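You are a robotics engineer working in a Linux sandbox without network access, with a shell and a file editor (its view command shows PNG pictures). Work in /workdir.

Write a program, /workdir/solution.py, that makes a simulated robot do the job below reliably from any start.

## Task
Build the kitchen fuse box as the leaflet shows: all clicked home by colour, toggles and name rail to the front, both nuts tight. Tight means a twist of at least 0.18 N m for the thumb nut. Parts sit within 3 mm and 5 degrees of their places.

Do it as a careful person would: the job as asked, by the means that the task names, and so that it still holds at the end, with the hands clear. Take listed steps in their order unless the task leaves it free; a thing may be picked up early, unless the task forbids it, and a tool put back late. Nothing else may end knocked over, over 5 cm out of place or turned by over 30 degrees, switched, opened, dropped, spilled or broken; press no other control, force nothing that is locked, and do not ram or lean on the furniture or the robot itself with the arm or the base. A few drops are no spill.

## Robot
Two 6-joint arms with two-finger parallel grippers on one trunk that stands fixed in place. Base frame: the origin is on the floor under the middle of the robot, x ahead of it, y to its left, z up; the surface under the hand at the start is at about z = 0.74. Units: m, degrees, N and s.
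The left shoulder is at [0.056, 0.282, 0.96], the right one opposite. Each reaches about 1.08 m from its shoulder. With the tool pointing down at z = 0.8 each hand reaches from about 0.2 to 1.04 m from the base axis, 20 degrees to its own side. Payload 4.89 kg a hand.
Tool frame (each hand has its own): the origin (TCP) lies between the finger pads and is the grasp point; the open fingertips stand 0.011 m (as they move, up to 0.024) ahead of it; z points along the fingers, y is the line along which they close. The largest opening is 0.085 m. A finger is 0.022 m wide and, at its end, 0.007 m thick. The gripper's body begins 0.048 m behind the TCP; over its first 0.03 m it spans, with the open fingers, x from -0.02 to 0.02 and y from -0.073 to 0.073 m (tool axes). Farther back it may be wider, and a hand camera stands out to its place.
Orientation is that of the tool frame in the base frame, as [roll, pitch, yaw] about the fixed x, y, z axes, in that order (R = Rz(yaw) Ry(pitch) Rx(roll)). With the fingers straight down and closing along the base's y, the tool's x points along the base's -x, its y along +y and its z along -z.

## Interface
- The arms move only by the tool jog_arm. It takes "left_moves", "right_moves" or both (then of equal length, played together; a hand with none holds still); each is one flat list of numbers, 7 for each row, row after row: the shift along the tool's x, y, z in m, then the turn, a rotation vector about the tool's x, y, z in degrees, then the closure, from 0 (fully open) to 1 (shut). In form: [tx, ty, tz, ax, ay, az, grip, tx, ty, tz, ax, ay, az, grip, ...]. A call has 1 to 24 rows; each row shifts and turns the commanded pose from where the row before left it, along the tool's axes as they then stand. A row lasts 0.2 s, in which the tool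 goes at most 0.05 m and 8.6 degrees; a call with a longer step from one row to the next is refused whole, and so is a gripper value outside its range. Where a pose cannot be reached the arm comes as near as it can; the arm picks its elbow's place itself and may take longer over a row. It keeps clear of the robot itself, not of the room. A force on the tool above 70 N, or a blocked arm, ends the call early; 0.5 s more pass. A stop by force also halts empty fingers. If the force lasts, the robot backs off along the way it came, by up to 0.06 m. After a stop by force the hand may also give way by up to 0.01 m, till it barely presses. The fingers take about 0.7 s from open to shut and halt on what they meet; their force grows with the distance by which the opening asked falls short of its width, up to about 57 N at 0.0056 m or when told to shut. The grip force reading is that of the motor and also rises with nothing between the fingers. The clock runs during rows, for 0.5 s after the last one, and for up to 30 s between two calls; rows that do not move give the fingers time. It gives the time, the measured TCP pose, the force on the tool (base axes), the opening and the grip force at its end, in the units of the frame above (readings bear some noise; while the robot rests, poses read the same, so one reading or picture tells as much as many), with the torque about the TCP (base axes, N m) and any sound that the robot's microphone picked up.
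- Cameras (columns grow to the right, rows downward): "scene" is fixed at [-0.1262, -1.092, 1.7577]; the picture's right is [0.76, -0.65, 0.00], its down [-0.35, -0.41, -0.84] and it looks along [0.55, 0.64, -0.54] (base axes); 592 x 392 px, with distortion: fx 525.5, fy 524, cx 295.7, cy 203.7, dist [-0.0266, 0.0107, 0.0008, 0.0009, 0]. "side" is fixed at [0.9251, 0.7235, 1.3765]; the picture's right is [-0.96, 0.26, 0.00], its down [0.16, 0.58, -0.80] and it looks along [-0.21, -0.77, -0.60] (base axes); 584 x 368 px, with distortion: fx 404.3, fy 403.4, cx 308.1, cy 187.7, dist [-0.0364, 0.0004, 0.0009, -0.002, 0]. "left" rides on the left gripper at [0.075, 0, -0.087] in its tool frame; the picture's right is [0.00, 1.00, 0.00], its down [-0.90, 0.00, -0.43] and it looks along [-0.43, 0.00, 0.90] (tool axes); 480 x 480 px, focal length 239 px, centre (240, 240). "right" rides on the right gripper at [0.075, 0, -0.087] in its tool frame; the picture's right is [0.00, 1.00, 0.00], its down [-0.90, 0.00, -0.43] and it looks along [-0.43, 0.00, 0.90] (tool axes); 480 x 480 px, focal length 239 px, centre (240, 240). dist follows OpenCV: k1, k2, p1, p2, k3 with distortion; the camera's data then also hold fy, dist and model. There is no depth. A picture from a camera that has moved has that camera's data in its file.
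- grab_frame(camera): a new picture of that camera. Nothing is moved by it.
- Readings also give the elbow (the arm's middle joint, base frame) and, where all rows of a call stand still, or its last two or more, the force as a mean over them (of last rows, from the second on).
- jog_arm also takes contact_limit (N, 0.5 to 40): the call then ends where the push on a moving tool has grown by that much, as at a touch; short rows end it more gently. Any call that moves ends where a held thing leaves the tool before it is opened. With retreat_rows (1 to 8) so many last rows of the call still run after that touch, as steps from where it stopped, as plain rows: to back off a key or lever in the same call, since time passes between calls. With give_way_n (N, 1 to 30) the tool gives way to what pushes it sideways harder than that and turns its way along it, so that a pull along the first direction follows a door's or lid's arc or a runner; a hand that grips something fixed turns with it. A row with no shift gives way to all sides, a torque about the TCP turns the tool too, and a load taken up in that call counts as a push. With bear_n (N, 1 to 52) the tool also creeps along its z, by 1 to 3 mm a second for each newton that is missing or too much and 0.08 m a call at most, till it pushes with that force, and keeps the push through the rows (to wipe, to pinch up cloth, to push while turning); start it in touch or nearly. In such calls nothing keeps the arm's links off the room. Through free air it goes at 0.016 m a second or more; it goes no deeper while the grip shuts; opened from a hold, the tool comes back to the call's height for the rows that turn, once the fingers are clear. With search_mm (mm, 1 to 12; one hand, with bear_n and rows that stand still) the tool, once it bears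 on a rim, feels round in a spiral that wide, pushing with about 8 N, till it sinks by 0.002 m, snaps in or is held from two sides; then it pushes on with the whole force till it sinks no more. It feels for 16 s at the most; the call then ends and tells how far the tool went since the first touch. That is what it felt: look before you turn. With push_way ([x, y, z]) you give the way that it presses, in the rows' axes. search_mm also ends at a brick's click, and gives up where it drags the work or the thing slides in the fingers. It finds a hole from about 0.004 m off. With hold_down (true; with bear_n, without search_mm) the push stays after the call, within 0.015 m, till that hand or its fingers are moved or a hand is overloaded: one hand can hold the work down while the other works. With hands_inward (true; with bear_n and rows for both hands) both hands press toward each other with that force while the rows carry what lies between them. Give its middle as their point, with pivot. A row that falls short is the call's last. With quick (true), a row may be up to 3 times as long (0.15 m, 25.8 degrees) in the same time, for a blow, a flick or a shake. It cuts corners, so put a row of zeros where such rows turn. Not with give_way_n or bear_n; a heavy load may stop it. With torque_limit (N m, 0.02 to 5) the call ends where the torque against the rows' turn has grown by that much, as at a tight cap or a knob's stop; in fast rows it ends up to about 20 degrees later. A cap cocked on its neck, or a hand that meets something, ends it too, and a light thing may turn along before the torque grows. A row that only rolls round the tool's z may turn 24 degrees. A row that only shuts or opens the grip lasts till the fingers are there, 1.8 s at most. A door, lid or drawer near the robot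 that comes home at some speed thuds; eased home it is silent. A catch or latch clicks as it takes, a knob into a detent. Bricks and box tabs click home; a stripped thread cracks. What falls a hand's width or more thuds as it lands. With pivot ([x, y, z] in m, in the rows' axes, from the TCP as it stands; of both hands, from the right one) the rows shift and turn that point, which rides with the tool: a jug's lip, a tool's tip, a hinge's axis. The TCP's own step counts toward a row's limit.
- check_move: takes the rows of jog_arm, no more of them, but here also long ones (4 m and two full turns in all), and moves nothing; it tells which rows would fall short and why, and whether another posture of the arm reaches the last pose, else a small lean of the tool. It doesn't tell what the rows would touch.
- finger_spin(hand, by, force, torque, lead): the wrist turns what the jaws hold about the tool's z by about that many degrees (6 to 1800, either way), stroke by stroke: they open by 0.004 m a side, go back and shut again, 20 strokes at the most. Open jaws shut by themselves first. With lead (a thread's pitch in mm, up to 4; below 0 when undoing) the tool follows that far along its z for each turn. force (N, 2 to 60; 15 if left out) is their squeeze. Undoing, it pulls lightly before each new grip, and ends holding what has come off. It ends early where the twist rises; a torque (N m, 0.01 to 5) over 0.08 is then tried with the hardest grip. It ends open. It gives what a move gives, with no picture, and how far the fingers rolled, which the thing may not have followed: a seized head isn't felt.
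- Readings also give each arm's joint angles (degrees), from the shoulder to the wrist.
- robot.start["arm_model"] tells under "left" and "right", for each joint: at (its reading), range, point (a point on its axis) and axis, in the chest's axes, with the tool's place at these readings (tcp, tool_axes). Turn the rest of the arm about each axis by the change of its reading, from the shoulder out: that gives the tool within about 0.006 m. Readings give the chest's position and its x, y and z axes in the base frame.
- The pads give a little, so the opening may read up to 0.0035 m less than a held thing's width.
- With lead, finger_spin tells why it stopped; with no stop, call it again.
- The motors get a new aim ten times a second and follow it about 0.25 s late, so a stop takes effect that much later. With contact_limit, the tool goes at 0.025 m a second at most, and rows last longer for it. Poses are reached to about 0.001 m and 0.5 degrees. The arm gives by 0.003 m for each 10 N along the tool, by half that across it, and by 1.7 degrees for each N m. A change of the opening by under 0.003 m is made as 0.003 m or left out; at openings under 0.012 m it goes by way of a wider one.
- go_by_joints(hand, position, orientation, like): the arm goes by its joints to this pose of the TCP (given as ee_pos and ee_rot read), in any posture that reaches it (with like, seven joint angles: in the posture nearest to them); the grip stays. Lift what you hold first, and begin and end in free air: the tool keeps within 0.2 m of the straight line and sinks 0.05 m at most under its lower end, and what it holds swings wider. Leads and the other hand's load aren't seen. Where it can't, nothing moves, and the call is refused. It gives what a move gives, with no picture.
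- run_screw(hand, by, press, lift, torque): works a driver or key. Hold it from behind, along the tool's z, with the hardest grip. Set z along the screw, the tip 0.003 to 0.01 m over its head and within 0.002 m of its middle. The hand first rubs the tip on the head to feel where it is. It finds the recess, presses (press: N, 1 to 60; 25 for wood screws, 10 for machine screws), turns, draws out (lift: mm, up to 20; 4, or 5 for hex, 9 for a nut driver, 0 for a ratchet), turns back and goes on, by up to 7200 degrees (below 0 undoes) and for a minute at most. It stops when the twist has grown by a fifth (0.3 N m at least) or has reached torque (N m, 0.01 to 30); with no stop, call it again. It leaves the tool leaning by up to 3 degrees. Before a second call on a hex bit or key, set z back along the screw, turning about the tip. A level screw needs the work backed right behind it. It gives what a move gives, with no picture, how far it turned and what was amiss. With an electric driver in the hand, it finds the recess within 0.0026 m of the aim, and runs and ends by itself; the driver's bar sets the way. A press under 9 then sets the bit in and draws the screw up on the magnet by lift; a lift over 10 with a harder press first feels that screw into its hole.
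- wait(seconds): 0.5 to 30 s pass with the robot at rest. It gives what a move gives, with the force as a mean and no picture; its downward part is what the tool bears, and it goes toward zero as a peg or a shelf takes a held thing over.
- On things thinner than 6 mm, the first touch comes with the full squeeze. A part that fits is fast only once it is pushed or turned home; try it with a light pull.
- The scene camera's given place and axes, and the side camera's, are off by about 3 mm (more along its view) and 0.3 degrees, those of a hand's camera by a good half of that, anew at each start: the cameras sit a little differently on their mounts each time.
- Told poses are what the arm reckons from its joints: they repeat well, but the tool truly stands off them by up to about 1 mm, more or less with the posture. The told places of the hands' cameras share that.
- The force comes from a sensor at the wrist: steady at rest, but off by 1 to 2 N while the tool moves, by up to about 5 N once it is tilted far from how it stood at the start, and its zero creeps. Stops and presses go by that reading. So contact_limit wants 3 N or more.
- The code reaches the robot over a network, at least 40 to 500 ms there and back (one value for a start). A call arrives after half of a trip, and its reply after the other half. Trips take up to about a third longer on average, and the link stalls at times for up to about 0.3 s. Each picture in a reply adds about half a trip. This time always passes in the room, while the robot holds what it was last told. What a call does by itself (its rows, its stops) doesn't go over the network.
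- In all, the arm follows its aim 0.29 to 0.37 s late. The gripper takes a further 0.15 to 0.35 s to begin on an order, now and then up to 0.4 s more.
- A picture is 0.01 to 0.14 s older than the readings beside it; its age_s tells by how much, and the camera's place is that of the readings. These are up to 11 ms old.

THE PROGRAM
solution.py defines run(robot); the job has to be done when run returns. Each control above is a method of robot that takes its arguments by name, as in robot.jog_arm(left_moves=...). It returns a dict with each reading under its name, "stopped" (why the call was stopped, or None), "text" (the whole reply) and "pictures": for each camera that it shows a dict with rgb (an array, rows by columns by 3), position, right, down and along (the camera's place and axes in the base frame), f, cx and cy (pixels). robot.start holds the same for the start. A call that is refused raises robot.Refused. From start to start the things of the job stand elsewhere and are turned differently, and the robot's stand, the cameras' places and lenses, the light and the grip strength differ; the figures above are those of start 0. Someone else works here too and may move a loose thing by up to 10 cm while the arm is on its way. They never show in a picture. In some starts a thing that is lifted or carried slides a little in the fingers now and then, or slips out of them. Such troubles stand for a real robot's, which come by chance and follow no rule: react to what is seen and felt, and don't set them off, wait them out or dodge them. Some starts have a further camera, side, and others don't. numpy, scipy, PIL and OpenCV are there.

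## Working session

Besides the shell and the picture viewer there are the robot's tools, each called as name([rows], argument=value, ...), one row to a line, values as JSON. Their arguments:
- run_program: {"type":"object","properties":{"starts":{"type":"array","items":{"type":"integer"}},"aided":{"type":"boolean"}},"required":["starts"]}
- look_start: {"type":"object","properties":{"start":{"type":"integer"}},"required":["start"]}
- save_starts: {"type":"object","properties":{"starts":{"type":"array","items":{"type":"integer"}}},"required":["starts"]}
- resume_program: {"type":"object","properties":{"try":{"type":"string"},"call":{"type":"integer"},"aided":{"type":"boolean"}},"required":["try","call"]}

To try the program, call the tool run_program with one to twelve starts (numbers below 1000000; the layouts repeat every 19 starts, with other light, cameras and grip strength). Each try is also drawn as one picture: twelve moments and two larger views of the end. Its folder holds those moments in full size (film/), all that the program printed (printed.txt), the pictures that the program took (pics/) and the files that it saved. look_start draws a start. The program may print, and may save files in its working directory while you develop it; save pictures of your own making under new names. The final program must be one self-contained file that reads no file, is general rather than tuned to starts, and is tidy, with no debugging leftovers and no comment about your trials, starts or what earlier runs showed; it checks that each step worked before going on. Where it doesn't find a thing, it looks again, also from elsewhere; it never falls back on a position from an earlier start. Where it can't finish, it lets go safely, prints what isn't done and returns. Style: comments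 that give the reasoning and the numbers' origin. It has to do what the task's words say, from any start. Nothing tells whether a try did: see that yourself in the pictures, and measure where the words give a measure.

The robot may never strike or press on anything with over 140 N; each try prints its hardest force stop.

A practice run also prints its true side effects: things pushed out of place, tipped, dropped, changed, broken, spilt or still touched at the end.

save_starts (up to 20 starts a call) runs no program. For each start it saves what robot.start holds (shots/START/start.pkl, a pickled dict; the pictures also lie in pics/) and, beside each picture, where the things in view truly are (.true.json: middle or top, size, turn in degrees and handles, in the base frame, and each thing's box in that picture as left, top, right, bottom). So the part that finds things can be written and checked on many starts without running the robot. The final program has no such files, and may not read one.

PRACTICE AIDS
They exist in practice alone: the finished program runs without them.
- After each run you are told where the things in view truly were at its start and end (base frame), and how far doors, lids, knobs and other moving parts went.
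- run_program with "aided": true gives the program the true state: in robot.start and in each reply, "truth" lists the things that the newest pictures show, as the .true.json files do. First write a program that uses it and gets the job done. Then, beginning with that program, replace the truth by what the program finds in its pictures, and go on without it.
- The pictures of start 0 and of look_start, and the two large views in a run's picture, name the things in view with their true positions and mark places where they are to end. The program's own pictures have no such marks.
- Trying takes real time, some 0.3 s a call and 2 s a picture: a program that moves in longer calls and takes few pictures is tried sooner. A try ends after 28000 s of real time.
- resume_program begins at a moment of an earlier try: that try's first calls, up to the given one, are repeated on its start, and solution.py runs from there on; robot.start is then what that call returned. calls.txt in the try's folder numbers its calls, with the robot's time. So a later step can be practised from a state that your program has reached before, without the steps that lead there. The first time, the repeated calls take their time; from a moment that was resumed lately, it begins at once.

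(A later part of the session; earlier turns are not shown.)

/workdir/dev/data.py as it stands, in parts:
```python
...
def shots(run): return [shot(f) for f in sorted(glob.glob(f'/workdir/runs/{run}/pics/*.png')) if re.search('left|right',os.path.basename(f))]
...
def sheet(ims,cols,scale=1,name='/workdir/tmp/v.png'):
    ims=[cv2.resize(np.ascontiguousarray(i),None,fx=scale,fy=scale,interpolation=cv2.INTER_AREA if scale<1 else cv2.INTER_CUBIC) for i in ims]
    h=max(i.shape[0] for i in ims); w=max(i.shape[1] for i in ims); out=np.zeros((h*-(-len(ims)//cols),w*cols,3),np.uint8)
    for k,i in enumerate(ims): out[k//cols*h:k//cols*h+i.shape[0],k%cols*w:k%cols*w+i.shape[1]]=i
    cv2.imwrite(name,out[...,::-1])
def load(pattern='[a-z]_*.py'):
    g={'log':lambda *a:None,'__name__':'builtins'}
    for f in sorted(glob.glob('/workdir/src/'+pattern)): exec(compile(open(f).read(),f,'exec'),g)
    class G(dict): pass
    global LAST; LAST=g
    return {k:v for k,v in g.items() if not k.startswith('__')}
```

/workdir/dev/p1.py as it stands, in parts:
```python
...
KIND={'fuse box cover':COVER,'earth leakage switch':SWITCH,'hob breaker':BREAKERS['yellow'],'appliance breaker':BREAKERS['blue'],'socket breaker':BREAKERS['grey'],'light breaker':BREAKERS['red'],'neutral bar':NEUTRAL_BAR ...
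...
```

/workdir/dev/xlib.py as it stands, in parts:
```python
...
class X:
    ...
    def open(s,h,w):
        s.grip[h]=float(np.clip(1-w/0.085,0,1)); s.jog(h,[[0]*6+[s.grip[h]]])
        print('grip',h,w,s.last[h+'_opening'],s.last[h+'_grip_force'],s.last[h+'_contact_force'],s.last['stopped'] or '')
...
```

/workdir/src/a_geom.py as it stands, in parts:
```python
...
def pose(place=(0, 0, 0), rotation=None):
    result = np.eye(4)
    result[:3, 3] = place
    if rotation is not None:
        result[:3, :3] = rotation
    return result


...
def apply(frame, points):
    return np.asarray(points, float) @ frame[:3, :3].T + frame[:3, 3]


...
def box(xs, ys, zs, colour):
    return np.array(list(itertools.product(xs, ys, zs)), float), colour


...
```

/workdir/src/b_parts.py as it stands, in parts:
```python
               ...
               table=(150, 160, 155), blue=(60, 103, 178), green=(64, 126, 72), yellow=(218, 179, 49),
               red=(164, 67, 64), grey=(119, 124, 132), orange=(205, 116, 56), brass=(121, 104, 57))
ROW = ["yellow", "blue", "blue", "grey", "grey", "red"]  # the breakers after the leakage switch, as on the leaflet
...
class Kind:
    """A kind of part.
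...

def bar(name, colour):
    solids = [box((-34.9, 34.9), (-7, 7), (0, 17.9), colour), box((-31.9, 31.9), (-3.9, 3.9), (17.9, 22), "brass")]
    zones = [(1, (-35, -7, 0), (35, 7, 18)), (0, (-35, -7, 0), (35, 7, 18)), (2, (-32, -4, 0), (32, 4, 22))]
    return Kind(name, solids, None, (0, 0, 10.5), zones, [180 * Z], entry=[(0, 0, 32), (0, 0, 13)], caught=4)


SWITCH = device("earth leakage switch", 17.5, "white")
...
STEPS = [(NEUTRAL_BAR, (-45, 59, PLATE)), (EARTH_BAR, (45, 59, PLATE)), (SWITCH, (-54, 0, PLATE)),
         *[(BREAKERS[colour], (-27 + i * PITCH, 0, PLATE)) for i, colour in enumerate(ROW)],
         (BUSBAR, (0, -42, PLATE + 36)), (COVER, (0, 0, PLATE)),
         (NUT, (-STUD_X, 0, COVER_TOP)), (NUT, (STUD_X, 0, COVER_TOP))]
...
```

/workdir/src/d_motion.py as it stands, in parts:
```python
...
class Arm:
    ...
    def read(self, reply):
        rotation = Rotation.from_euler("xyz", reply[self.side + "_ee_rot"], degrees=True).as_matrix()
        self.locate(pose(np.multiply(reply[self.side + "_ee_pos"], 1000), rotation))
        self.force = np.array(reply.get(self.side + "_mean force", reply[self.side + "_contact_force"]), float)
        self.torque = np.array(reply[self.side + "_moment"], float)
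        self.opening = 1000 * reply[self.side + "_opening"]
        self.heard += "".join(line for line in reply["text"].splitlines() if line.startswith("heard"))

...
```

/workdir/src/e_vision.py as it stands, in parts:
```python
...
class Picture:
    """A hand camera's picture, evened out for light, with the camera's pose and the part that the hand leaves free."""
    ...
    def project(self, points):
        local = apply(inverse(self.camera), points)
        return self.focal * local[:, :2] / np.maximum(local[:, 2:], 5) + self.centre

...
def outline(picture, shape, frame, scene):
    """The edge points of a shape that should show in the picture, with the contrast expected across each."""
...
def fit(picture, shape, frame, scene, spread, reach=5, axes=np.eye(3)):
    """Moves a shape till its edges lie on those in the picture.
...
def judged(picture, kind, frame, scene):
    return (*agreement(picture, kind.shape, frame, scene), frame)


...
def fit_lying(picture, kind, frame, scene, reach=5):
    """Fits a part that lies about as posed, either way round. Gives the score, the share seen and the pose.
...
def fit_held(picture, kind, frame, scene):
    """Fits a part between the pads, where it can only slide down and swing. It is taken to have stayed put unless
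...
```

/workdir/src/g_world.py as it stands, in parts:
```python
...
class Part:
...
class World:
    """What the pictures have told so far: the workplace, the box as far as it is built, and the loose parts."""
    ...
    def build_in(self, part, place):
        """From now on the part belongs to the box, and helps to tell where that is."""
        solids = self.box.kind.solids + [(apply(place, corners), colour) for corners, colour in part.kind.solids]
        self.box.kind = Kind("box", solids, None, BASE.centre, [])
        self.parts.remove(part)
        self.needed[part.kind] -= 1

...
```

run_program(starts=[38,40,44,47], aided=true)

```text
start 38: the program ran to its end; ended at 131 s after 73 calls; force stops 0; side effects: fb neutral is still touched; picture: runs/008_start38/film.png
truly, at the start (base frame, m): fuse box cover middle [0.845, 0.277, 0.787], turned -90.0 degrees; earth leakage switch middle [0.646, -0.197, 0.769], turned -78.0 degrees; hob breaker middle [0.835, -0.33, 0.787], turned -90.0 degrees; appliance breaker middle [0.705, -0.27, 0.787], turned -90.0 degrees; appliance breaker middle [0.835, -0.19, 0.787], turned -90.0 degrees; socket breaker middle [0.705, -0.375, 0.787], turned -90.0 degrees; socket breaker middle [0.835, -0.26, 0.787], turned -90.0 degrees; light breaker middle [0.705, -0.322, 0.787], turned -90.0 degrees; neutral bar middle [0.918, -0.034, 0.758], turned -159.0 degrees; earth bar middle [0.895, 0.025, 0.758], turned 158.0 degrees; comb busbar middle [0.676, 0.315, 0.774], turned -90.0 degrees; thumb nut middle [0.655, 0.19, 0.758], turned -90.0 degrees; thumb nut middle [0.716, 0.209, 0.758], turned 97.0 degrees; fuse box base middle [0.755, 0.0, 0.8], turned -90.0 degrees; wiring board middle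 [0.785, 0.0, 0.756], turned -90.0 degrees
truly, at the end (base frame, m): fuse box cover middle [0.845, 0.277, 0.787], turned -90.0 degrees; earth leakage switch middle [0.646, -0.197, 0.769], turned -52.0 degrees; hob breaker middle [0.835, -0.33, 0.787], turned -90.0 degrees; appliance breaker middle [0.705, -0.27, 0.787], turned -90.0 degrees; appliance breaker middle [0.835, -0.19, 0.787], turned -90.0 degrees; socket breaker middle [0.705, -0.375, 0.787], turned -90.0 degrees; socket breaker middle [0.835, -0.26, 0.787], turned -90.0 degrees; light breaker middle [0.705, -0.322, 0.787], turned -90.0 degrees; neutral bar middle [0.814, 0.042, 0.791], turned -90.0 degrees; earth bar middle [0.895, 0.025, 0.758], turned 158.0 degrees; comb busbar middle [0.676, 0.315, 0.774], turned -90.0 degrees; thumb nut middle [0.655, 0.19, 0.758], turned -90.0 degrees; thumb nut middle [0.716, 0.209, 0.758], turned 97.0 degrees; wiring board middle [0.785, 0.0, 0.756], turned -90.0 degrees; fuse box base middle [0.755, 0.0, 0.8], turned -90.0 degrees; fuse box leaflet middle [1.099, 0.024, 0.873], turned -90.0 degrees
Trying again: the neutral bar is not as it was seen
 self.closure]] * count, **options)
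           ~~~~~~~~~^^^^^^^^^^^^^^^^^^^^^^^^^^^^^^^^^^^^^^^^^^^^^^^^^^^^^^^^^^^^^^^^^^^^^^^^^^^^^^^^^^^
  File "solution.py", line 533, in send
    reply = self.robot.jog_arm(**{self.side + "_moves": rows[i:i + 24].ravel().tolist()}, **options)
  File "solution.py", line 1713, in f
    if _S['t'] > _LIMIT or _S.get('tr', 0) > 7: raise SystemError('dev limit')
                                                ^^^^^^^^^^^^^^^^^^^^^^^^^^^^^^
SystemError: dev limit

start 40: the program ran to its end; ended at 132 s after 79 calls; force stops 0; side effects: none; picture: runs/008_start40/film.png
truly, at the start (base frame, m): fuse box cover middle [0.745, 0.227, 0.787], turned -90.0 degrees; earth leakage switch middle [0.605, -0.25, 0.787], turned -90.0 degrees; hob breaker middle [0.735, -0.38, 0.787], turned -90.0 degrees; appliance breaker middle [0.605, -0.32, 0.787], turned -90.0 degrees; appliance breaker middle [0.735, -0.24, 0.787], turned -90.0 degrees; socket breaker middle [0.605, -0.425, 0.787], turned -90.0 degrees; socket breaker middle [0.735, -0.31, 0.787], turned -90.0 degrees; light breaker middle [0.605, -0.372, 0.787], turned -90.0 degrees; neutral bar middle [0.81, -0.11, 0.762], turned -96.0 degrees; earth bar middle [0.798, 0.071, 0.758], turned -13.0 degrees; comb busbar middle [0.576, 0.265, 0.774], turned -90.0 degrees; thumb nut middle [0.555, 0.14, 0.758], turned -90.0 degrees; thumb nut middle [0.615, 0.14, 0.758], turned -90.0 degrees; fuse box base middle [0.655, -0.05, 0.8], turned -90.0 degrees; wiring board middle [0.685, -0.05, 0.756], turned -90.0 degrees
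truly, at the end (base frame, m): fuse box cover middle [0.745, 0.227, 0.787], turned -90.0 degrees; earth leakage switch middle [0.605, -0.25, 0.787], turned -90.0 degrees; hob breaker middle [0.735, -0.38, 0.787], turned -90.0 degrees; appliance breaker middle [0.605, -0.32, 0.787], turned -90.0 degrees; appliance breaker middle [0.735, -0.24, 0.787], turned -90.0 degrees; socket breaker middle [0.605, -0.425, 0.787], turned -90.0 degrees; socket breaker middle [0.735, -0.31, 0.787], turned -90.0 degrees; light breaker middle [0.605, -0.372, 0.787], turned -90.0 degrees; neutral bar middle [0.714, -0.005, 0.788], turned -90.0 degrees; earth bar middle [0.43, 0.098, 0.751], turned -180.0 degrees; comb busbar middle [0.576, 0.265, 0.774], turned -90.0 degrees; thumb nut middle [0.555, 0.14, 0.758], turned -90.0 degrees; thumb nut middle [0.615, 0.14, 0.758], turned -90.0 degrees; fuse box base middle [0.655, -0.05, 0.8], turned -90.0 degrees; wiring board middle [0.685, -0.05, 0.756], turned -90.0 degrees
Trying again: the earth bar is not as it was seen
Trying again: the earth bar has left the fingers
ine 1444, in pick
    self.world.review(self.picture(), part)
                      ~~~~~~~~~~~~^^
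  File "solution.py", line 1339, in picture
    shot = shot or self.robot.grab_frame(camera=arm.side)["pictures"][arm.side]
                   ~~~~~~~~~~~~~~~~~~~~~^^^^^^^^^^^^^^^^^
  File "solution.py", line 1713, in f
    if _S['t'] > _LIMIT or _S.get('tr', 0) > 7: raise SystemError('dev limit')
                                                ^^^^^^^^^^^^^^^^^^^^^^^^^^^^^^
SystemError: dev limit

start 44: the program ran to its end; ended at 133 s after 72 calls; force stops 0; side effects: none; picture: runs/008_start44/film.png
truly, at the start (base frame, m): fuse box cover middle [0.745, 0.227, 0.787], turned -90.0 degrees; earth leakage switch middle [0.521, -0.296, 0.769], turned 168.0 degrees; hob breaker middle [0.735, -0.38, 0.787], turned -90.0 degrees; appliance breaker middle [0.605, -0.32, 0.787], turned -90.0 degrees; appliance breaker middle [0.735, -0.24, 0.787], turned -90.0 degrees; socket breaker middle [0.605, -0.425, 0.787], turned -90.0 degrees; socket breaker middle [0.735, -0.31, 0.787], turned -90.0 degrees; light breaker middle [0.605, -0.372, 0.787], turned -90.0 degrees; neutral bar middle [0.786, -0.121, 0.758], turned 94.0 degrees; earth bar middle [0.51, -0.048, 0.757], turned 53.0 degrees; comb busbar middle [0.576, 0.265, 0.774], turned -90.0 degrees; thumb nut middle [0.555, 0.14, 0.758], turned -90.0 degrees; thumb nut middle [0.607, 0.133, 0.758], turned -143.0 degrees; fuse box base middle [0.655, -0.05, 0.8], turned -90.0 degrees; wiring board middle [0.685, -0.05, 0.756], turned -90.0 degrees
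truly, at the end (base frame, m): fuse box cover middle [0.745, 0.227, 0.787], turned -90.0 degrees; earth leakage switch middle [0.521, -0.296, 0.769], turned 168.0 degrees; hob breaker middle [0.735, -0.38, 0.787], turned -90.0 degrees; appliance breaker middle [0.605, -0.32, 0.787], turned -90.0 degrees; appliance breaker middle [0.735, -0.24, 0.787], turned -90.0 degrees; socket breaker middle [0.605, -0.425, 0.787], turned -90.0 degrees; socket breaker middle [0.735, -0.31, 0.787], turned -90.0 degrees; light breaker middle [0.605, -0.372, 0.787], turned -90.0 degrees; neutral bar middle [0.714, -0.005, 0.788], turned 90.0 degrees; earth bar middle [0.51, -0.048, 0.757], turned 53.0 degrees; comb busbar middle [0.576, 0.265, 0.774], turned -90.0 degrees; thumb nut middle [0.555, 0.14, 0.758], turned -90.0 degrees; thumb nut middle [0.607, 0.133, 0.758], turned -143.0 degrees; fuse box base middle [0.655, -0.05, 0.8], turned -90.0 degrees; wiring board middle [0.685, -0.05, 0.756], turned -90.0 degrees
"solution.py", line 561, in set_opening
    self.send([[0, 0, 0, 0, 0, 0, self.closure]])
    ~~~~~~~~~^^^^^^^^^^^^^^^^^^^^^^^^^^^^^^^^^^^^
  File "solution.py", line 533, in send
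    reply = self.robot.jog_arm(**{self.side + "_moves": rows[i:i + 24].ravel().tolist()}, **options)
  File "solution.py", line 1713, in f
    if _S['t'] > _LIMIT or _S.get('tr', 0) > 7: raise SystemError('dev limit')
                                                ^^^^^^^^^^^^^^^^^^^^^^^^^^^^^^
SystemError: dev limit

start 47: the program ran to its end; ended at 131 s after 61 calls; force stops 0; side effects: fb neutral is still touched; picture: runs/008_start47/film.png
truly, at the start (base frame, m): fuse box cover middle [0.945, 0.177, 0.787], turned -90.0 degrees; earth leakage switch middle [0.747, -0.269, 0.769], turned 84.0 degrees; hob breaker middle [0.935, -0.43, 0.787], turned -90.0 degrees; appliance breaker middle [0.805, -0.37, 0.787], turned -90.0 degrees; appliance breaker middle [0.935, -0.29, 0.787], turned -90.0 degrees; socket breaker middle [0.805, -0.475, 0.787], turned -90.0 degrees; socket breaker middle [0.935, -0.36, 0.787], turned -90.0 degrees; light breaker middle [0.805, -0.422, 0.787], turned -90.0 degrees; neutral bar middle [0.989, -0.259, 0.758], turned -2.0 degrees; earth bar middle [1.044, -0.067, 0.758], turned 118.0 degrees; comb busbar middle [0.776, 0.215, 0.774], turned -90.0 degrees; thumb nut middle [0.755, 0.09, 0.758], turned -90.0 degrees; thumb nut middle [0.815, 0.09, 0.758], turned -90.0 degrees
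truly, at the end (base frame, m): fuse box cover middle [0.945, 0.177, 0.787], turned -90.0 degrees; earth leakage switch middle [0.747, -0.269, 0.769], turned 84.0 degrees; hob breaker middle [0.935, -0.43, 0.787], turned -90.0 degrees; appliance breaker middle [0.805, -0.37, 0.787], turned -90.0 degrees; appliance breaker middle [0.935, -0.29, 0.787], turned -90.0 degrees; socket breaker middle [0.805, -0.475, 0.787], turned -90.0 degrees; socket breaker middle [0.935, -0.36, 0.787], turned -90.0 degrees; light breaker middle [0.805, -0.422, 0.787], turned -90.0 degrees; neutral bar middle [0.63, -0.25, 0.751], turned 0.0 degrees; earth bar middle [1.044, -0.067, 0.758], turned 118.0 degrees; comb busbar middle [0.776, 0.215, 0.774], turned -90.0 degrees; thumb nut middle [0.755, 0.09, 0.758], turned -90.0 degrees; thumb nut middle [0.815, 0.09, 0.758], turned -90.0 degrees; fuse box base middle [0.855, -0.1, 0.8], turned -90.0 degrees; wiring board middle [0.885, -0.1, 0.756], turned -90.0 degrees
Trying again: the neutral bar is not as it was seen
Trying again: the neutral bar is not as it was seen
"solution.py", line 561, in set_opening
    self.send([[0, 0, 0, 0, 0, 0, self.closure]])
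    ~~~~~~~~~^^^^^^^^^^^^^^^^^^^^^^^^^^^^^^^^^^^^
  File "solution.py", line 533, in send
    reply = self.robot.jog_arm(**{self.side + "_moves": rows[i:i + 24].ravel().tolist()}, **options)
  File "solution.py", line 1713, in f
    if _S['t'] > _LIMIT or _S.get('tr', 0) > 7: raise SystemError('dev limit')
                                                ^^^^^^^^^^^^^^^^^^^^^^^^^^^^^^
SystemError: dev limit
```

```bash
cd /workdir; for s in 38 40; do echo == $s; cut -c1-190 runs/008_start$s/log.txt | grep -v '^ ' ; cut -c1-190 runs/008_start$s/log.txt | grep '^ ' | head -0; done | head -5; cat runs/008_start38/log.txt | cut -c1-200 | sed '/Traceback/,$d'; cat runs/008_start40/log.txt | cut -c1-200 | sed '/Traceback/,$d'
```

```text
== 38
SystemError: dev limit

== 40
SystemError: dev limit
   0.0 c0   pic 2 left
   3.4 c1   pic 2 right
   3.4 c1 STEP neutral bar
   6.0 c3   pic 3 right
   6.0 c3 find_box 0.83 1.00 [753.69   0.06 750.72]
   9.4 c5   pic 4 right
   9.4 c5    found grey breaker 0.85 [260.06  80.71  36.08] up [-0. -0.  1.]
   9.4 c5    found grey breaker 0.80 [375.1  -49.58  36.22] up [-0. -0.  1.]
   9.4 c5    found blue breaker 0.79 [189.7   80.73  36.09] up [-0. -0.  1.]
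   9.4 c5    found yellow breaker 0.78 [329.83  80.71  36.04] up [-0. -0.  1.]
   9.4 c5    found blue breaker 0.77 [269.87 -49.64  36.19] up [-0.  0.  1.]
   9.4 c5    found red breaker 0.76 [321.88 -49.58  36.23] up [-0. -0.  1.]
  13.1 c7   pic 5 right
  13.1 c7    found neutral bar 0.85 [ 33.1  163.53   7.03] up [-0.  1.  0.]
  13.1 c7    found earth bar 0.80 [-25.85 140.2    6.98] up [-0.  1.  0.]
  13.1 c7    found earth leakage switch 0.78 [ 197.17 -109.61   17.79] up [ 1.  0. -0.]
  17.1 c9   pic 6 right
  19.9 c11   pic 7 right
  19.9 c11    found cover 0.91 [-276.99   90.3    36.5 ] up [-0. -0.  1.]
  19.9 c11    found thumb nut 0.68 [-190.15  -99.61    7.12] up [0. 0. 1.]
  19.9 c11    found thumb nut 0.51 [-207.5   -38.28   13.73] up [0.02 0.   1.  ]
  24.0 c13   pic 8 right
  27.6 c15   pic 9 right
  31.7 c17   pic 10 right
  36.4 c19   pic 11 right
  36.4 c19    found thumb nut 0.66 [-209.24  -38.71    7.02] up [-0. -0.  1.]
  36.4 c19    found busbar 0.59 [-328.08  -78.74   21.72] up [-0.02  0.06  1.  ]
  36.4 c19  plan neutral bar left put (0, 0) cost 143 tests 2/133 room 1.6 2.0 zone 1 lean 40 50 w 70.0 85.0 80 tip [ 0.    1.65 10.38]
  53.0 c24   pic 12 left
  53.0 c24    review neutral bar 0.63 1.00 [ 0.15 -2.47 -0.39] [0.05 0.   0.5 ]
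  53.0 c24    review earth bar 0.58 1.00 [-0.08 -1.98 -0.1 ] [-0.04 -0.03 -0.1 ]
  57.0 c26    at [-0.03  0.   -0.06]
  59.1 c27    shut 70.0 [ 1.49 -0.82  0.77]
  59.1 c28   pic 13 left true-est [ 0.68  1.66 -0.86] tilt 90
  66.3 c31   pic 14 left true-est [-1.31  0.77 -0.26] tilt 0
  66.3 c31    held 0.43 other 0.45 moved [-0.43  0.1  -0.11] [-0.97  0.02  0.67] [ 0.26  1.63 -0.09]
  69.0 c32    put [ 0.69 -0.45 -0.33] [0.6 1.6 2.4]
  71.3 c34  plan neutral bar left seat (0, 0) cost 22 tests 96/3284 room 6.0 4.6 zone 0 lean 0 0 w 14.0 30 24 tip [-0.   0.  10.5]
  76.1 c36   pic 15 left
  76.1 c36    review neutral bar 0.64 1.00 [ 1.82 -0.26 -6.5 ] [ 0.16 -3.45  0.53]
  76.1 c36 TROUBLE the neutral bar is not as it was seen
  77.7 c37  plan neutral bar left seat (0, 0) cost 26 tests 37/3284 room 4.8 6.0 zone 0 lean 3 0 w 14.0 30 24 tip [-0.  0. 12.]
  79.0 c39   pic 16 left
  79.0 c39    review neutral bar 0.67 1.00 [ 1.15  0.41 -0.2 ] [-0.01  0.06  0.03]
  82.5 c40    at [-1.67  0.38  0.92]
  84.0 c41    shut 14.0 [0.21 0.1  0.21]
  84.0 c42   pic 17 left true-est [ 0.18 -0.18 -6.01] tilt 0
  89.8 c45   pic 18 left true-est [ 2.66 -1.72 -5.6 ] tilt 4
  89.8 c45    box 0.69 0.51 [-0.19 -0.3   1.51] [-0.11 -0.1   0.01]
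  89.8 c45    held 0.39 other 0.54 moved [-0.39 -0.05 -0.49] [ 0.68 -0.06 -0.46] [0.04 5.84 0.04]
  93.8 c48   pic 19 left true-est [ 2.36 -1.29 -5.76] tilt 2
  93.8 c48    box 0.68 0.39 [-0.11 -0.42  1.21] [-0.09 -0.12  0.01]
  93.8 c48    held 0.45 other 0.46 moved [ 0.06  0.02 -0.1 ] [ 0.13 -0.01 -0.43] [ 0.18 -0.13 -0.08]
  95.4 c49    off [-0.42  1.04 12.5 ]
  96.4 c50    off [-0.57  0.27 12.51]
  99.2 c52    contact [0.6  0.02 0.89] [ 0.22 -0.39  1.7 ]
 100.4 c53    press 14 [-2.88  2.11 11.5 ] [ 0.4 -0.1 -0.4] 
 101.6 c54    press 26 [-0.28  0.31 22.5 ] [ 0.4  0.1 -1.3] 
 102.8 c55    press 37 [-5.38  1.51 35.7 ] [ 0.7  0.2 -1.7] 
 104.0 c56    press 47 [-2.88  0.11 39.7 ] [ 0.9  0.5 -5.4] 
 105.2 c57    press 56 [-3.78  0.61 55.  ] [ 0.8  0.5 -5.6] 
 106.1 c58    press 58 [-4.28  0.81 56.7 ] [ 0.8  0.4 -5.6] 
 107.7 c59    eased [-0.08  0.51  1.5 ] [ 1.1  0.3 -5.2]
 110.2 c62   pic 20 left true-est [ 2.13 -1.47 -7.26] tilt 4
 110.2 c62    box 0.68 0.40 [-0.29 -0.21  1.44] [-0.07 -0.08  0.02]
 110.2 c62    held 0.43 other 0.55 moved [-0.13  0.09 -0.71] [-0.84  0.14 -4.84] [-0.17  0.52 -0.02]
 112.8 c64    off [ 0.4   0.49 13.13]
 113.8 c65    off [-0.7  -0.33 12.43]
 116.4 c67    contact [-0.01  0.38  5.03] [0.37 0.11 1.04]
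 125.1 c68   STOP stopped in row 2 (left hand): it sank and bears again, or is held from two sides; the commanded pose is now the measured one
 125.1 c68    searched [-0.42  0.31  0.2 ] stopped in row 2 (left hand): it sank and bears again, or is held from two sides; the commanded pose is now the measured one
 126.1 c69    press 14 [-0.53  0.41  5.64] [ 0.  -0.1 -0.2] 
 127.3 c70    press 26 [-3.03  0.71 25.24] [ 0.1 -0.1 -0.2] 
 128.5 c71    press 37 [-4.03 -0.29 35.64] [ 0.1 -0.1 -0.2] 
 129.7 c72    press 47 [-6.23  1.21 46.44] [ 0.2 -0.1 -0.4] 
 130.7 c73    press 56 [-3.43 -1.19 54.74] [ 0.1 -0.1 -0.5] 
   0.0 c0   pic 2 left
   3.4 c1   pic 2 right
   3.4 c1 STEP neutral bar
   6.1 c3   pic 3 right
   6.1 c3 find_box 0.80 1.00 [655.37 -50.63 750.52]
   9.4 c5   pic 4 right
   9.4 c5    found grey breaker 0.84 [259.9   79.57  36.03] up [-0. -0.  1.]
   9.4 c5    found blue breaker 0.78 [189.82  79.74  35.75] up [ 0. -0.  1.]
   9.4 c5    found blue breaker 0.78 [269.63 -50.08  35.98] up [-0. -0.  1.]
   9.4 c5    found red breaker 0.77 [321.35 -50.1   36.  ] up [-0.  0.  1.]
   9.4 c5    found grey breaker 0.76 [374.43 -50.15  35.98] up [-0. -0.  1.]
   9.4 c5    found yellow breaker 0.74 [329.39  79.57  35.97] up [-0. -0.  1.]
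   9.4 c5    found earth leakage switch 0.74 [199.85 -50.16  35.91] up [0. 0. 1.]
  13.5 c7   pic 5 right
  13.5 c7    found earth bar 0.65 [-120.26  142.24    6.91] up [-0.  1.  0.]
  13.5 c7    found neutral bar 0.60 [ 59.88 153.82  13.87] up [-0.06  0.04  1.  ]
  16.6 c9   pic 6 right
  16.6 c9    found neutral bar 0.74 [ 59.38 155.    10.68] up [ 0.05 -0.13  0.99]
  16.6 c9    found thumb nut 0.69 [-190.01  -40.42    6.91] up [0. 0. 1.]
  16.6 c9    found thumb nut 0.55 [-190.16 -100.23    6.93] up [0. 0. 1.]
  19.8 c11   pic 7 right
  19.8 c11    found cover 0.87 [-276.54   89.53   35.27] up [0. 0. 1.]
  19.8 c11    found thumb nut 0.74 [-190.19  -99.76    6.98] up [-0. -0.  1.]
  23.7 c13   pic 8 right
  28.0 c15   pic 9 right
  31.2 c17   pic 10 right
  31.2 c17    found busbar 0.51 [-310.63  -79.83   27.17] up [0.02 0.09 1.  ]
  31.2 c17  plan neutral bar right seat (0, 0) cost 22 tests 62/3176 room 6.0 4.6 zone 0 lean 8 0 w 14.0 30 24 tip [-0.   0.  10.5]
  36.0 c19   pic 11 right
  36.0 c19    review neutral bar 0.44 1.00 [-0.24  0.47 -0.02] [-0.01  0.01 -2.95]
  39.5 c21    at [ 0.03  0.4  -0.45]
  40.9 c22    shut 14.4 [-1.28 -0.48 -0.43]
  40.9 c23   pic 12 right true-est [ 0.35 -0.67 -0.5 ] tilt 1
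  44.1 c26   pic 13 right true-est [ 0.6   0.27 -0.57] tilt 7
  44.1 c26    box 0.69 0.53 [-0.73 -1.17 -0.47] [-0.1  -0.09 -0.  ]
  44.1 c26    held 0.47 other 0.48 moved [0.12 0.02 0.21] [0.18 0.02 0.16] [ 0.01  1.19 -0.12]
  46.0 c28   pic 14 right true-est [ 0.55 -0.43 -0.26] tilt 7
  46.0 c28    box 0.62 0.40 [-0.89 -1.17 -0.21] [-0.07 -0.13 -0.  ]
  46.0 c28    held 0.41 other 0.41 moved [-0.1  -0.08 -0.19] [ 7.48 -0.29  1.48] [-0.61 16.99 -0.46]
  47.4 c29    off [-0.61  0.95 12.46]
  48.4 c30    off [-0.2  -0.35 13.35]
  50.8 c32    contact [0.58 0.42 6.35] [-0.49 -0.56  1.56]
  55.6 c33   STOP stopped in row 2 (right hand): it sank and bears again, or is held from two sides; the commanded pose is now the measured one
  55.6 c33    searched [-1.03  1.84  2.07] stopped in row 2 (right hand): it sank and bears again, or is held from two sides; the commanded pose is now the measured one
  56.5 c34    press 14 [-2.59 -1.46  8.16] [ 0.  -0.1 -1. ] 
  57.7 c35    press 26 [-8.09 -3.76 24.56] [-0.7 -0.2 -2.4] heard: snap
  58.8 c36    eased [-2.29 -1.06  5.36] [-0.7 -0.2 -2.4]
  61.7 c39   pic 15 right
  61.7 c39 STEP earth bar
  61.7 c39  plan earth bar right put (0, 0) cost 103 tests 86/35745 room 2.9 5.0 zone 1 lean 0 0 w 70.0 85.0 80 tip [ 0. -2.  9.]
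  64.3 c41   pic 16 right
  64.3 c41    review earth bar 0.75 1.00 [-0.68  1.7   0.96] [ 8.   -1.11 -0.12]
  64.3 c41 TROUBLE the earth bar is not as it was seen
  65.6 c42  plan earth bar right put (0, 0) cost 108 tests 57/32721 room 3.0 5.0 zone 1 lean 8 0 w 70.0 85.0 80 tip [ 0. -2.  5.]
  67.3 c44   pic 17 right
  67.3 c44    review earth bar 0.64 1.00 [0.33 0.26 0.04] [ 0.   -0.01 -0.23]
  70.7 c45    at [0.57 0.09 0.75]
  72.8 c46    shut 69.9 [-0.65 -0.72 -0.76]
  72.8 c47   pic 18 right true-est [ 0.27 -1.01 -0.58] tilt 90
  78.5 c50   pic 19 right true-est [ 1.05 -0.49 -0.57] tilt 82
  78.5 c50    held 0.40 other 0.59 moved [ 0.23 -0.    0.35] [-0.35 -0.05  5.76] [-0.21 10.29  0.07]
  82.5 c52    put [ 0.02  0.28 -3.41] [0.1 0.1 0.6]
  85.0 c54  plan earth bar right put (0, 0) cost 102 tests 42/314 room 2.1 4.5 zone 1 lean 30 60 w 70.0 85.0 80 tip [ 0.    0.65 14.  ]
  86.7 c56   pic 20 right
  86.7 c56    review earth bar 0.52 0.99 [-0.96 -0.74 -2.9 ] [-3.91  0.69 -2.62]
  90.6 c58    at [ 0.3   0.33 -0.37]
  92.8 c59    shut 70.5 [-1.51 -0.71  0.75]
  92.8 c60   pic 21 right true-est [-1.18  0.03 -1.59] tilt 90
  99.2 c62   STOP stopped in row 21 (right hand): the held thing left the tool; the commanded pose is now the measured one
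  99.2 c62 TROUBLE the earth bar has left the fingers
 104.3 c65   pic 22 right
 104.3 c65    found busbar 0.87 [-313.62  -80.3    23.11] up [ 0. -0.  1.]
 104.3 c65    found earth bar 0.69 [-145.27 -188.95   -3.69] up [-0.  1. -0.]
 104.3 c65  plan earth bar right put (0, 0) cost 106 tests 4/314 room 1.6 2.0 zone 1 lean 40 50 w 70.0 85.0 80 tip [ 0.    1.65 10.38]
 108.5 c67   pic 23 right
 108.5 c67    review thumb nut 0.78 1.00 [-2.51  0.28 -0.11] [ 0.03  0.04 -0.  ]
 108.5 c67    review earth bar 0.65 1.00 [-0.02  1.78  0.02] [0.01 0.   0.21]
 112.1 c69    at [-0.03  0.22  0.1 ]
 114.1 c70    shut 69.9 [0.04 1.75 1.18]
 114.1 c71   pic 24 right true-est [ 1.3  -0.9   1.58] tilt 90
 120.7 c74   pic 25 right true-est [-0.37 -0.95  1.59] tilt 0
 120.7 c74    held 0.62 other 0.78 moved [0.56 0.   1.69] [-1.  -0.1  3.5] [-0.07 -0.82  0.03]
 124.4 c76    put [-0.65  0.33 -1.07] [-1.3 -1.1 -0.1]
 126.7 c78  plan earth bar right seat (0, 0) cost 26 tests 34/3488 room 6.0 3.1 zone 0 lean 0 0 w 14.0 30 24 tip [-0.  0.  9.]
```

```bash
cd /workdir/dev; ls ../runs/008_start38/pics | head -8; cat > ov.py <<'E'
# ov.py run pic[,pic..] kind : overlay of the believed pose on the pictures (note taken BEFORE the fit of that picture; 'n' uses next note)
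from p1 import *
ALL={k.name:k for k in KIND.values()}
def notes(run):
    out=[]; f=open(f'/workdir/runs/{run}/notes.pkl','rb')
    while True:
        try: out.append(pickle.load(f))
        except EOFError: return out
def pics(run):
    N=notes(run); S=shots(run); S=[s for s in S if not os.path.basename(s['file']).startswith('000')]
    return {n['pic']:(n,S[n['pic']-3]) for n in N[2:]}
def world_of(n):
    w=World(); w.site=n['site']; w.box.frame=n['box']
    for k,pl in STEPS[:n['done']]:
        p=Part(k,None,1); w.parts.append(p); w.build_in(p,pose(pl))
    w.parts=[Part(ALL[k],f,1) for k,f in n['parts']]; return w
def zoom(pic,items,centre,half=70,z=4,raw=None):
    u=np.clip(np.round(pic.project(np.array([centre]))[0]).astype(int),half,480-half); o=u-half
    im=np.clip(255*(pic.rgb/255.).clip(0,2)**0.7,0,255).astype(np.uint8)[o[1]:o[1]+2*half,o[0]:o[0]+2*half]; im=cv2.resize(im,None,fx=z,fy=z,interpolation=cv2.INTER_CUBIC)
    for shape,frame,scene,col in items:
        ch,_=outline(pic,shape,frame,scene)
        for q in pic.project(apply(frame,shape.edge_points[ch])): cv2.circle(im,tuple(np.round((q-o+0.5)*z-0.5).astype(int).tolist()),1,col,-1)
    return im
def true_of(n,kind,near):
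    c=[np.array(t['centre'])*1000 for t in n['truth'] or [] if KIND.get(t['name']) is kind]
    return min(c,key=lambda c:np.linalg.norm(c-near)) if c else None
if __name__=='__main__':
    ims=[]
    for spec in sys.argv[1:]:
        run,k,name=spec.split(':'); n,s=pics(run)[int(k)]; w=world_of(n); pic=Picture(s,n['mount'],n['opening'])
        cand=[p for p in w.parts if p.kind.name.startswith(name)]; part=min(cand,key=lambda p:np.linalg.norm(p.frame[:3,3]-pic.tool[:3,3])); scene=w.scene(part)
        mid=apply(part.frame,part.kind.shape.middle); t=true_of(n,part.kind,mid)
        if n['load']: res=fit_held(pic,part.kind,part.frame,scene)
        else: res=fit_lying(pic,part.kind,part.frame,scene,7)
        tight=judged(pic,part.kind,fit(pic,part.kind.shape,part.frame,scene,(8,8,.7,.4,.4,8),7),scene)
        print(spec,'prior',t-mid,'res %.2f'%res[0],t-apply(res[2],part.kind.shape.middle),'tight %.2f'%tight[0],t-apply(tight[2],part.kind.shape.middle),data.LAST['agreement'].last)
        ims.append(zoom(pic,[(part.kind.shape,tight[2],scene,(255,0,255))],mid))
    sheet(ims,3)
E
export OMP_NUM_THREADS=1; python ov.py 008_start38:15:neutral 008_start40:11:neutral 008_start40:16:earth\ bar 008_start40:20:earth\ bar 008_start38:12:neutral  008_start38:19:neutral
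```

```text
000_left.json
000_left.png
000_right.json
000_right.png
000_scene.json
000_scene.png
000_side.json
000_side.png
008_start38:15:neutral prior [ 0.6 -0.7  0. ] res 0.64 [-0.5 -0.4  6.5] tight 0.55 [ 1.8 -0.4  0.1] (np.float64(0.7622703713202114), np.float64(0.5266778381677061))
008_start40:11:neutral prior [-0.3  0.1  0.6] res 0.44 [-0.1 -0.5  0.6] tight 0.44 [-0.1 -0.5  0.6] (np.float64(0.6467982815943354), np.float64(0.46929318494290384))
008_start40:16:earth bar prior [0.3 1.4 0.4] res 0.75 [ 1.  -0.4  1. ] tight 0.64 [1.4 0.7 0.7] (np.float64(0.7673361688150718), np.float64(0.7040219208461582))
008_start40:20:earth bar prior [-1.2 -1.3 -0. ] res 0.52 [ 0.2 -0.9  2.2] tight 0.41 [ 0.9 -0.   0.6] (np.float64(0.6164338883739757), np.float64(0.4466310695393557))
008_start38:12:neutral prior [ 0.8 -0.9  0.3] res 0.63 [0.7 1.6 0.7] tight 0.63 [0.7 1.6 0.7] (np.float64(0.8574769270540366), np.float64(0.5323491094165199))
   held 0.46 other 0.46 moved [ 0.1  0.  -0.1] [ 0.1 -0.  -0.5] [ 0.2 -0.2 -0.1]
008_start38:19:neutral prior [ 1.3 -2.9  5.5] res 0.46 [ 1.4 -2.8  5.4] tight 0.45 [ 1.6 -2.8  5.4] (np.float64(0.6193728136955122), np.float64(0.5360326130437884))
```

View /workdir/tmp/v.png

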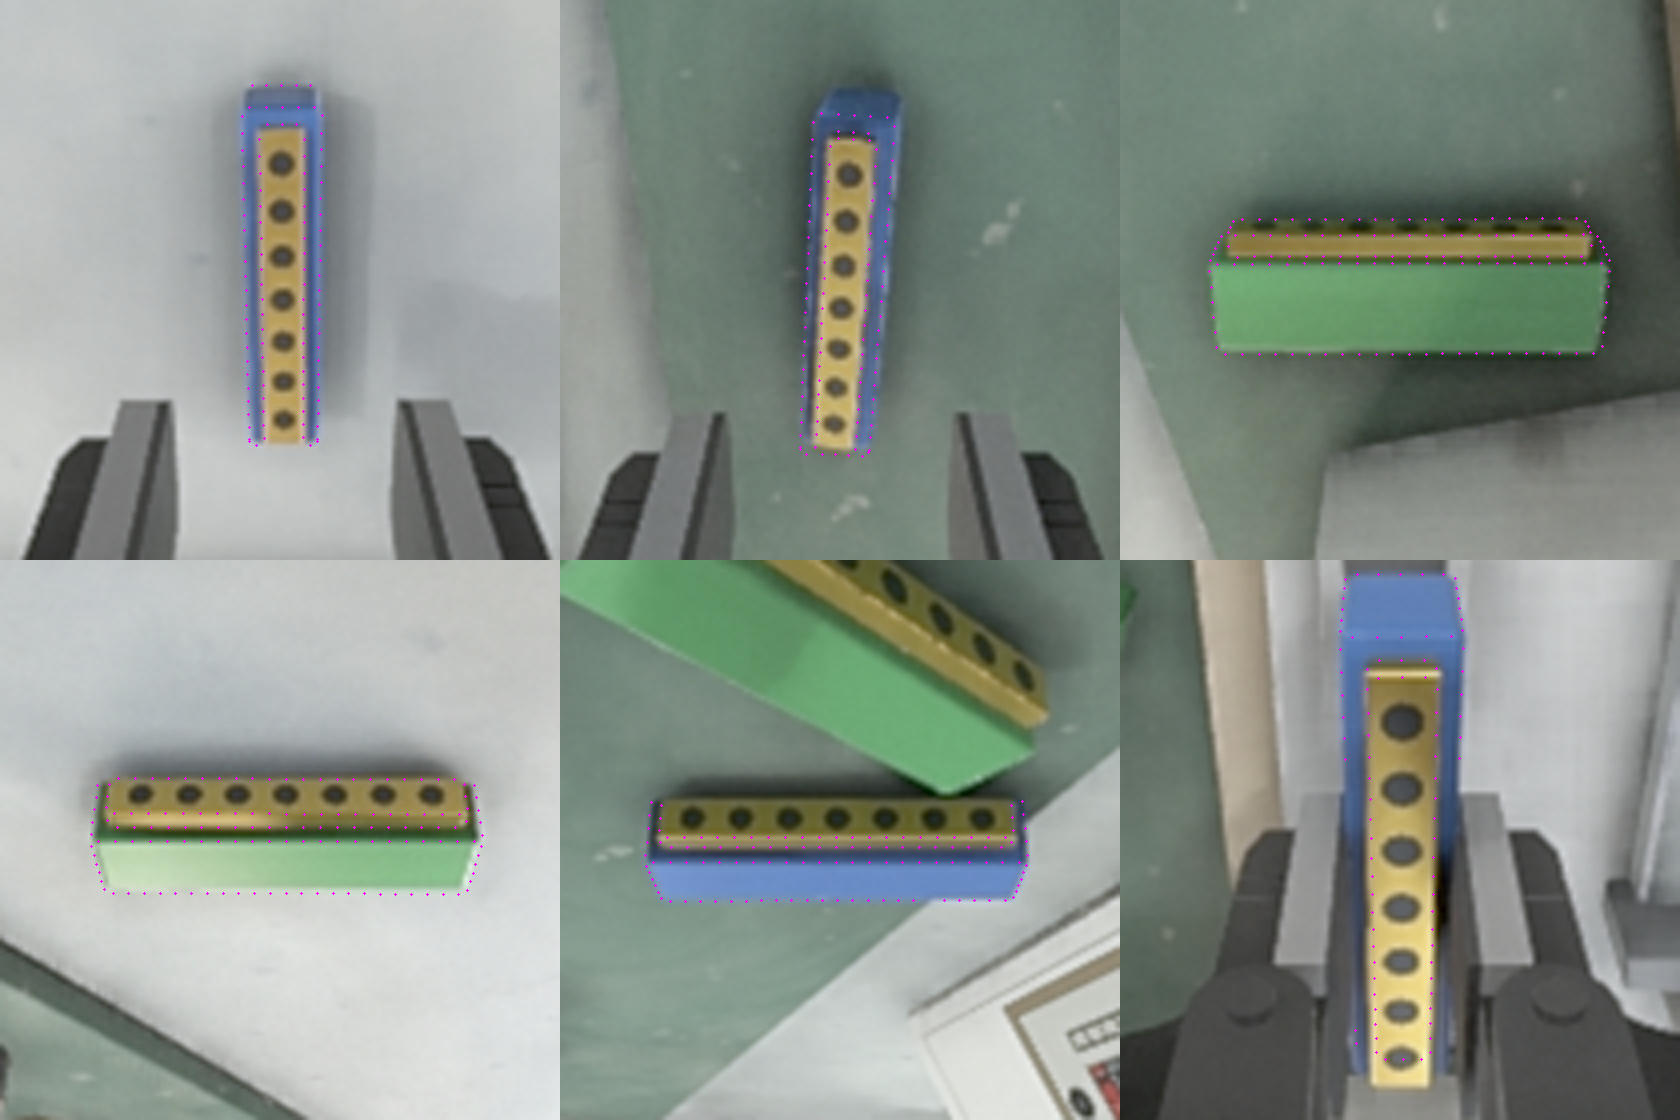

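```bash
cd /workdir; python - <<'E'
s=open('src/b_parts.py').read()
a=s.index("def bar(name"); b=s.index("    zones = [(1, (-35, -7, 0)")
s=s[:a]+'''def bar(name, colour):
    """A holder with rounded edges, which make it look a little smaller, under a brass strip with seven screws."""
    solids = [box((-34.7, 34.7), (-6.8, 6.8), (0.2, 17.8), colour), box((-31.9, 31.9), (-3.9, 3.9), (17.8, 22), "brass")]
    solids += [box((x - 2.1, x + 2.1), (-2.1, 2.1), (21.9, 22.1), "screw") for x in range(-27, 28, 9)]
    bulk = [box((-35, 35), (-7, 7), (0, 18), colour), box((-32, 32), (-4, 4), (18, 22), "brass")]
'''+s[b:]
s=s.replace("return Kind(name, solids, None, (0, 0, 10.5)","return Kind(name, solids, bulk, (0, 0, 10.5)")
s=s.replace("brass=(121, 104, 57))","brass=(150, 126, 64), screw=(66, 64, 64))")
open('src/b_parts.py','w').write(s)
E
cd dev; export OMP_NUM_THREADS=1; python ov.py 008_start38:15:neutral 008_start40:11:neutral 008_start40:25:earth\ bar 008_start40:20:earth\ bar 008_start38:12:neutral  008_start40:14:neutral; python - <<'E'
import pickle
f=open('/workdir/runs/008_start38/notes.pkl','rb')
for i in range(12): n=pickle.load(f)
print(n['truth'][0])
import cv2; a=cv2.imread('/workdir/tmp/v.png'); cv2.imwrite('/workdir/tmp/v.png',cv2.resize(a,None,fx=.75,fy=.75,interpolation=cv2.INTER_AREA))
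E
```

```text
008_start38:15:neutral prior [ 0.6 -0.7 -0.1] res 0.48 [ 1.8 -0.5  0.2] tight 0.48 [ 1.8 -0.5  0.2] (np.float64(0.8623997340483815), np.float64(0.31542467739428987))
008_start40:11:neutral prior [-0.3  0.1  0.5] res 0.36 [-0.6 -0.4  0.7] tight 0.36 [-0.6 -0.4  0.7] (np.float64(0.6719699170390817), np.float64(0.2839198536045135))
   held 0.74 other 0.85 moved [0.5 0.  1.8] [-0.8 -0.   3.2] [-0.1 -1.6  0. ]
008_start40:25:earth bar prior [ 1.   1.5 -0.9] res 0.74 [1.  0.5 0.6] tight 0.83 [ 0.9 -1.5  0.7] (np.float64(0.9340300422703488), np.float64(0.798781856294126))
008_start40:20:earth bar prior [-1.1 -1.2 -0. ] res 0.34 [0.7 0.1 0.9] tight 0.34 [0.7 0.1 0.9] (np.float64(0.6547729306228833), np.float64(0.2725305151130957))
008_start38:12:neutral prior [ 0.8 -1.1  0.3] res 0.41 [0.8 1.2 0.3] tight 0.41 [0.8 1.2 0.3] (np.float64(0.8048561204586324), np.float64(0.261496098768715))
   held 0.40 other 0.42 moved [ 0.8 -0.4  1.1] [ 2.9 -0.3 -0.9] [-0.9  4.8  0.1]
008_start40:14:neutral prior [ 0.4 -0.6  0.1] res 0.40 [-0.  -0.4  1.2] tight 0.34 [-0.3 -0.4  0.4] (np.float64(0.5465927891543201), np.float64(0.38901891901249275))
{'name': 'fuse box cover', 'centre': [0.845, 0.277, 0.787], 'size': [0.236, 0.156, 0.073], 'yaw': -90.0, 'tilt': 0, 'foot_top_z': [0.751, 0.824]}
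```

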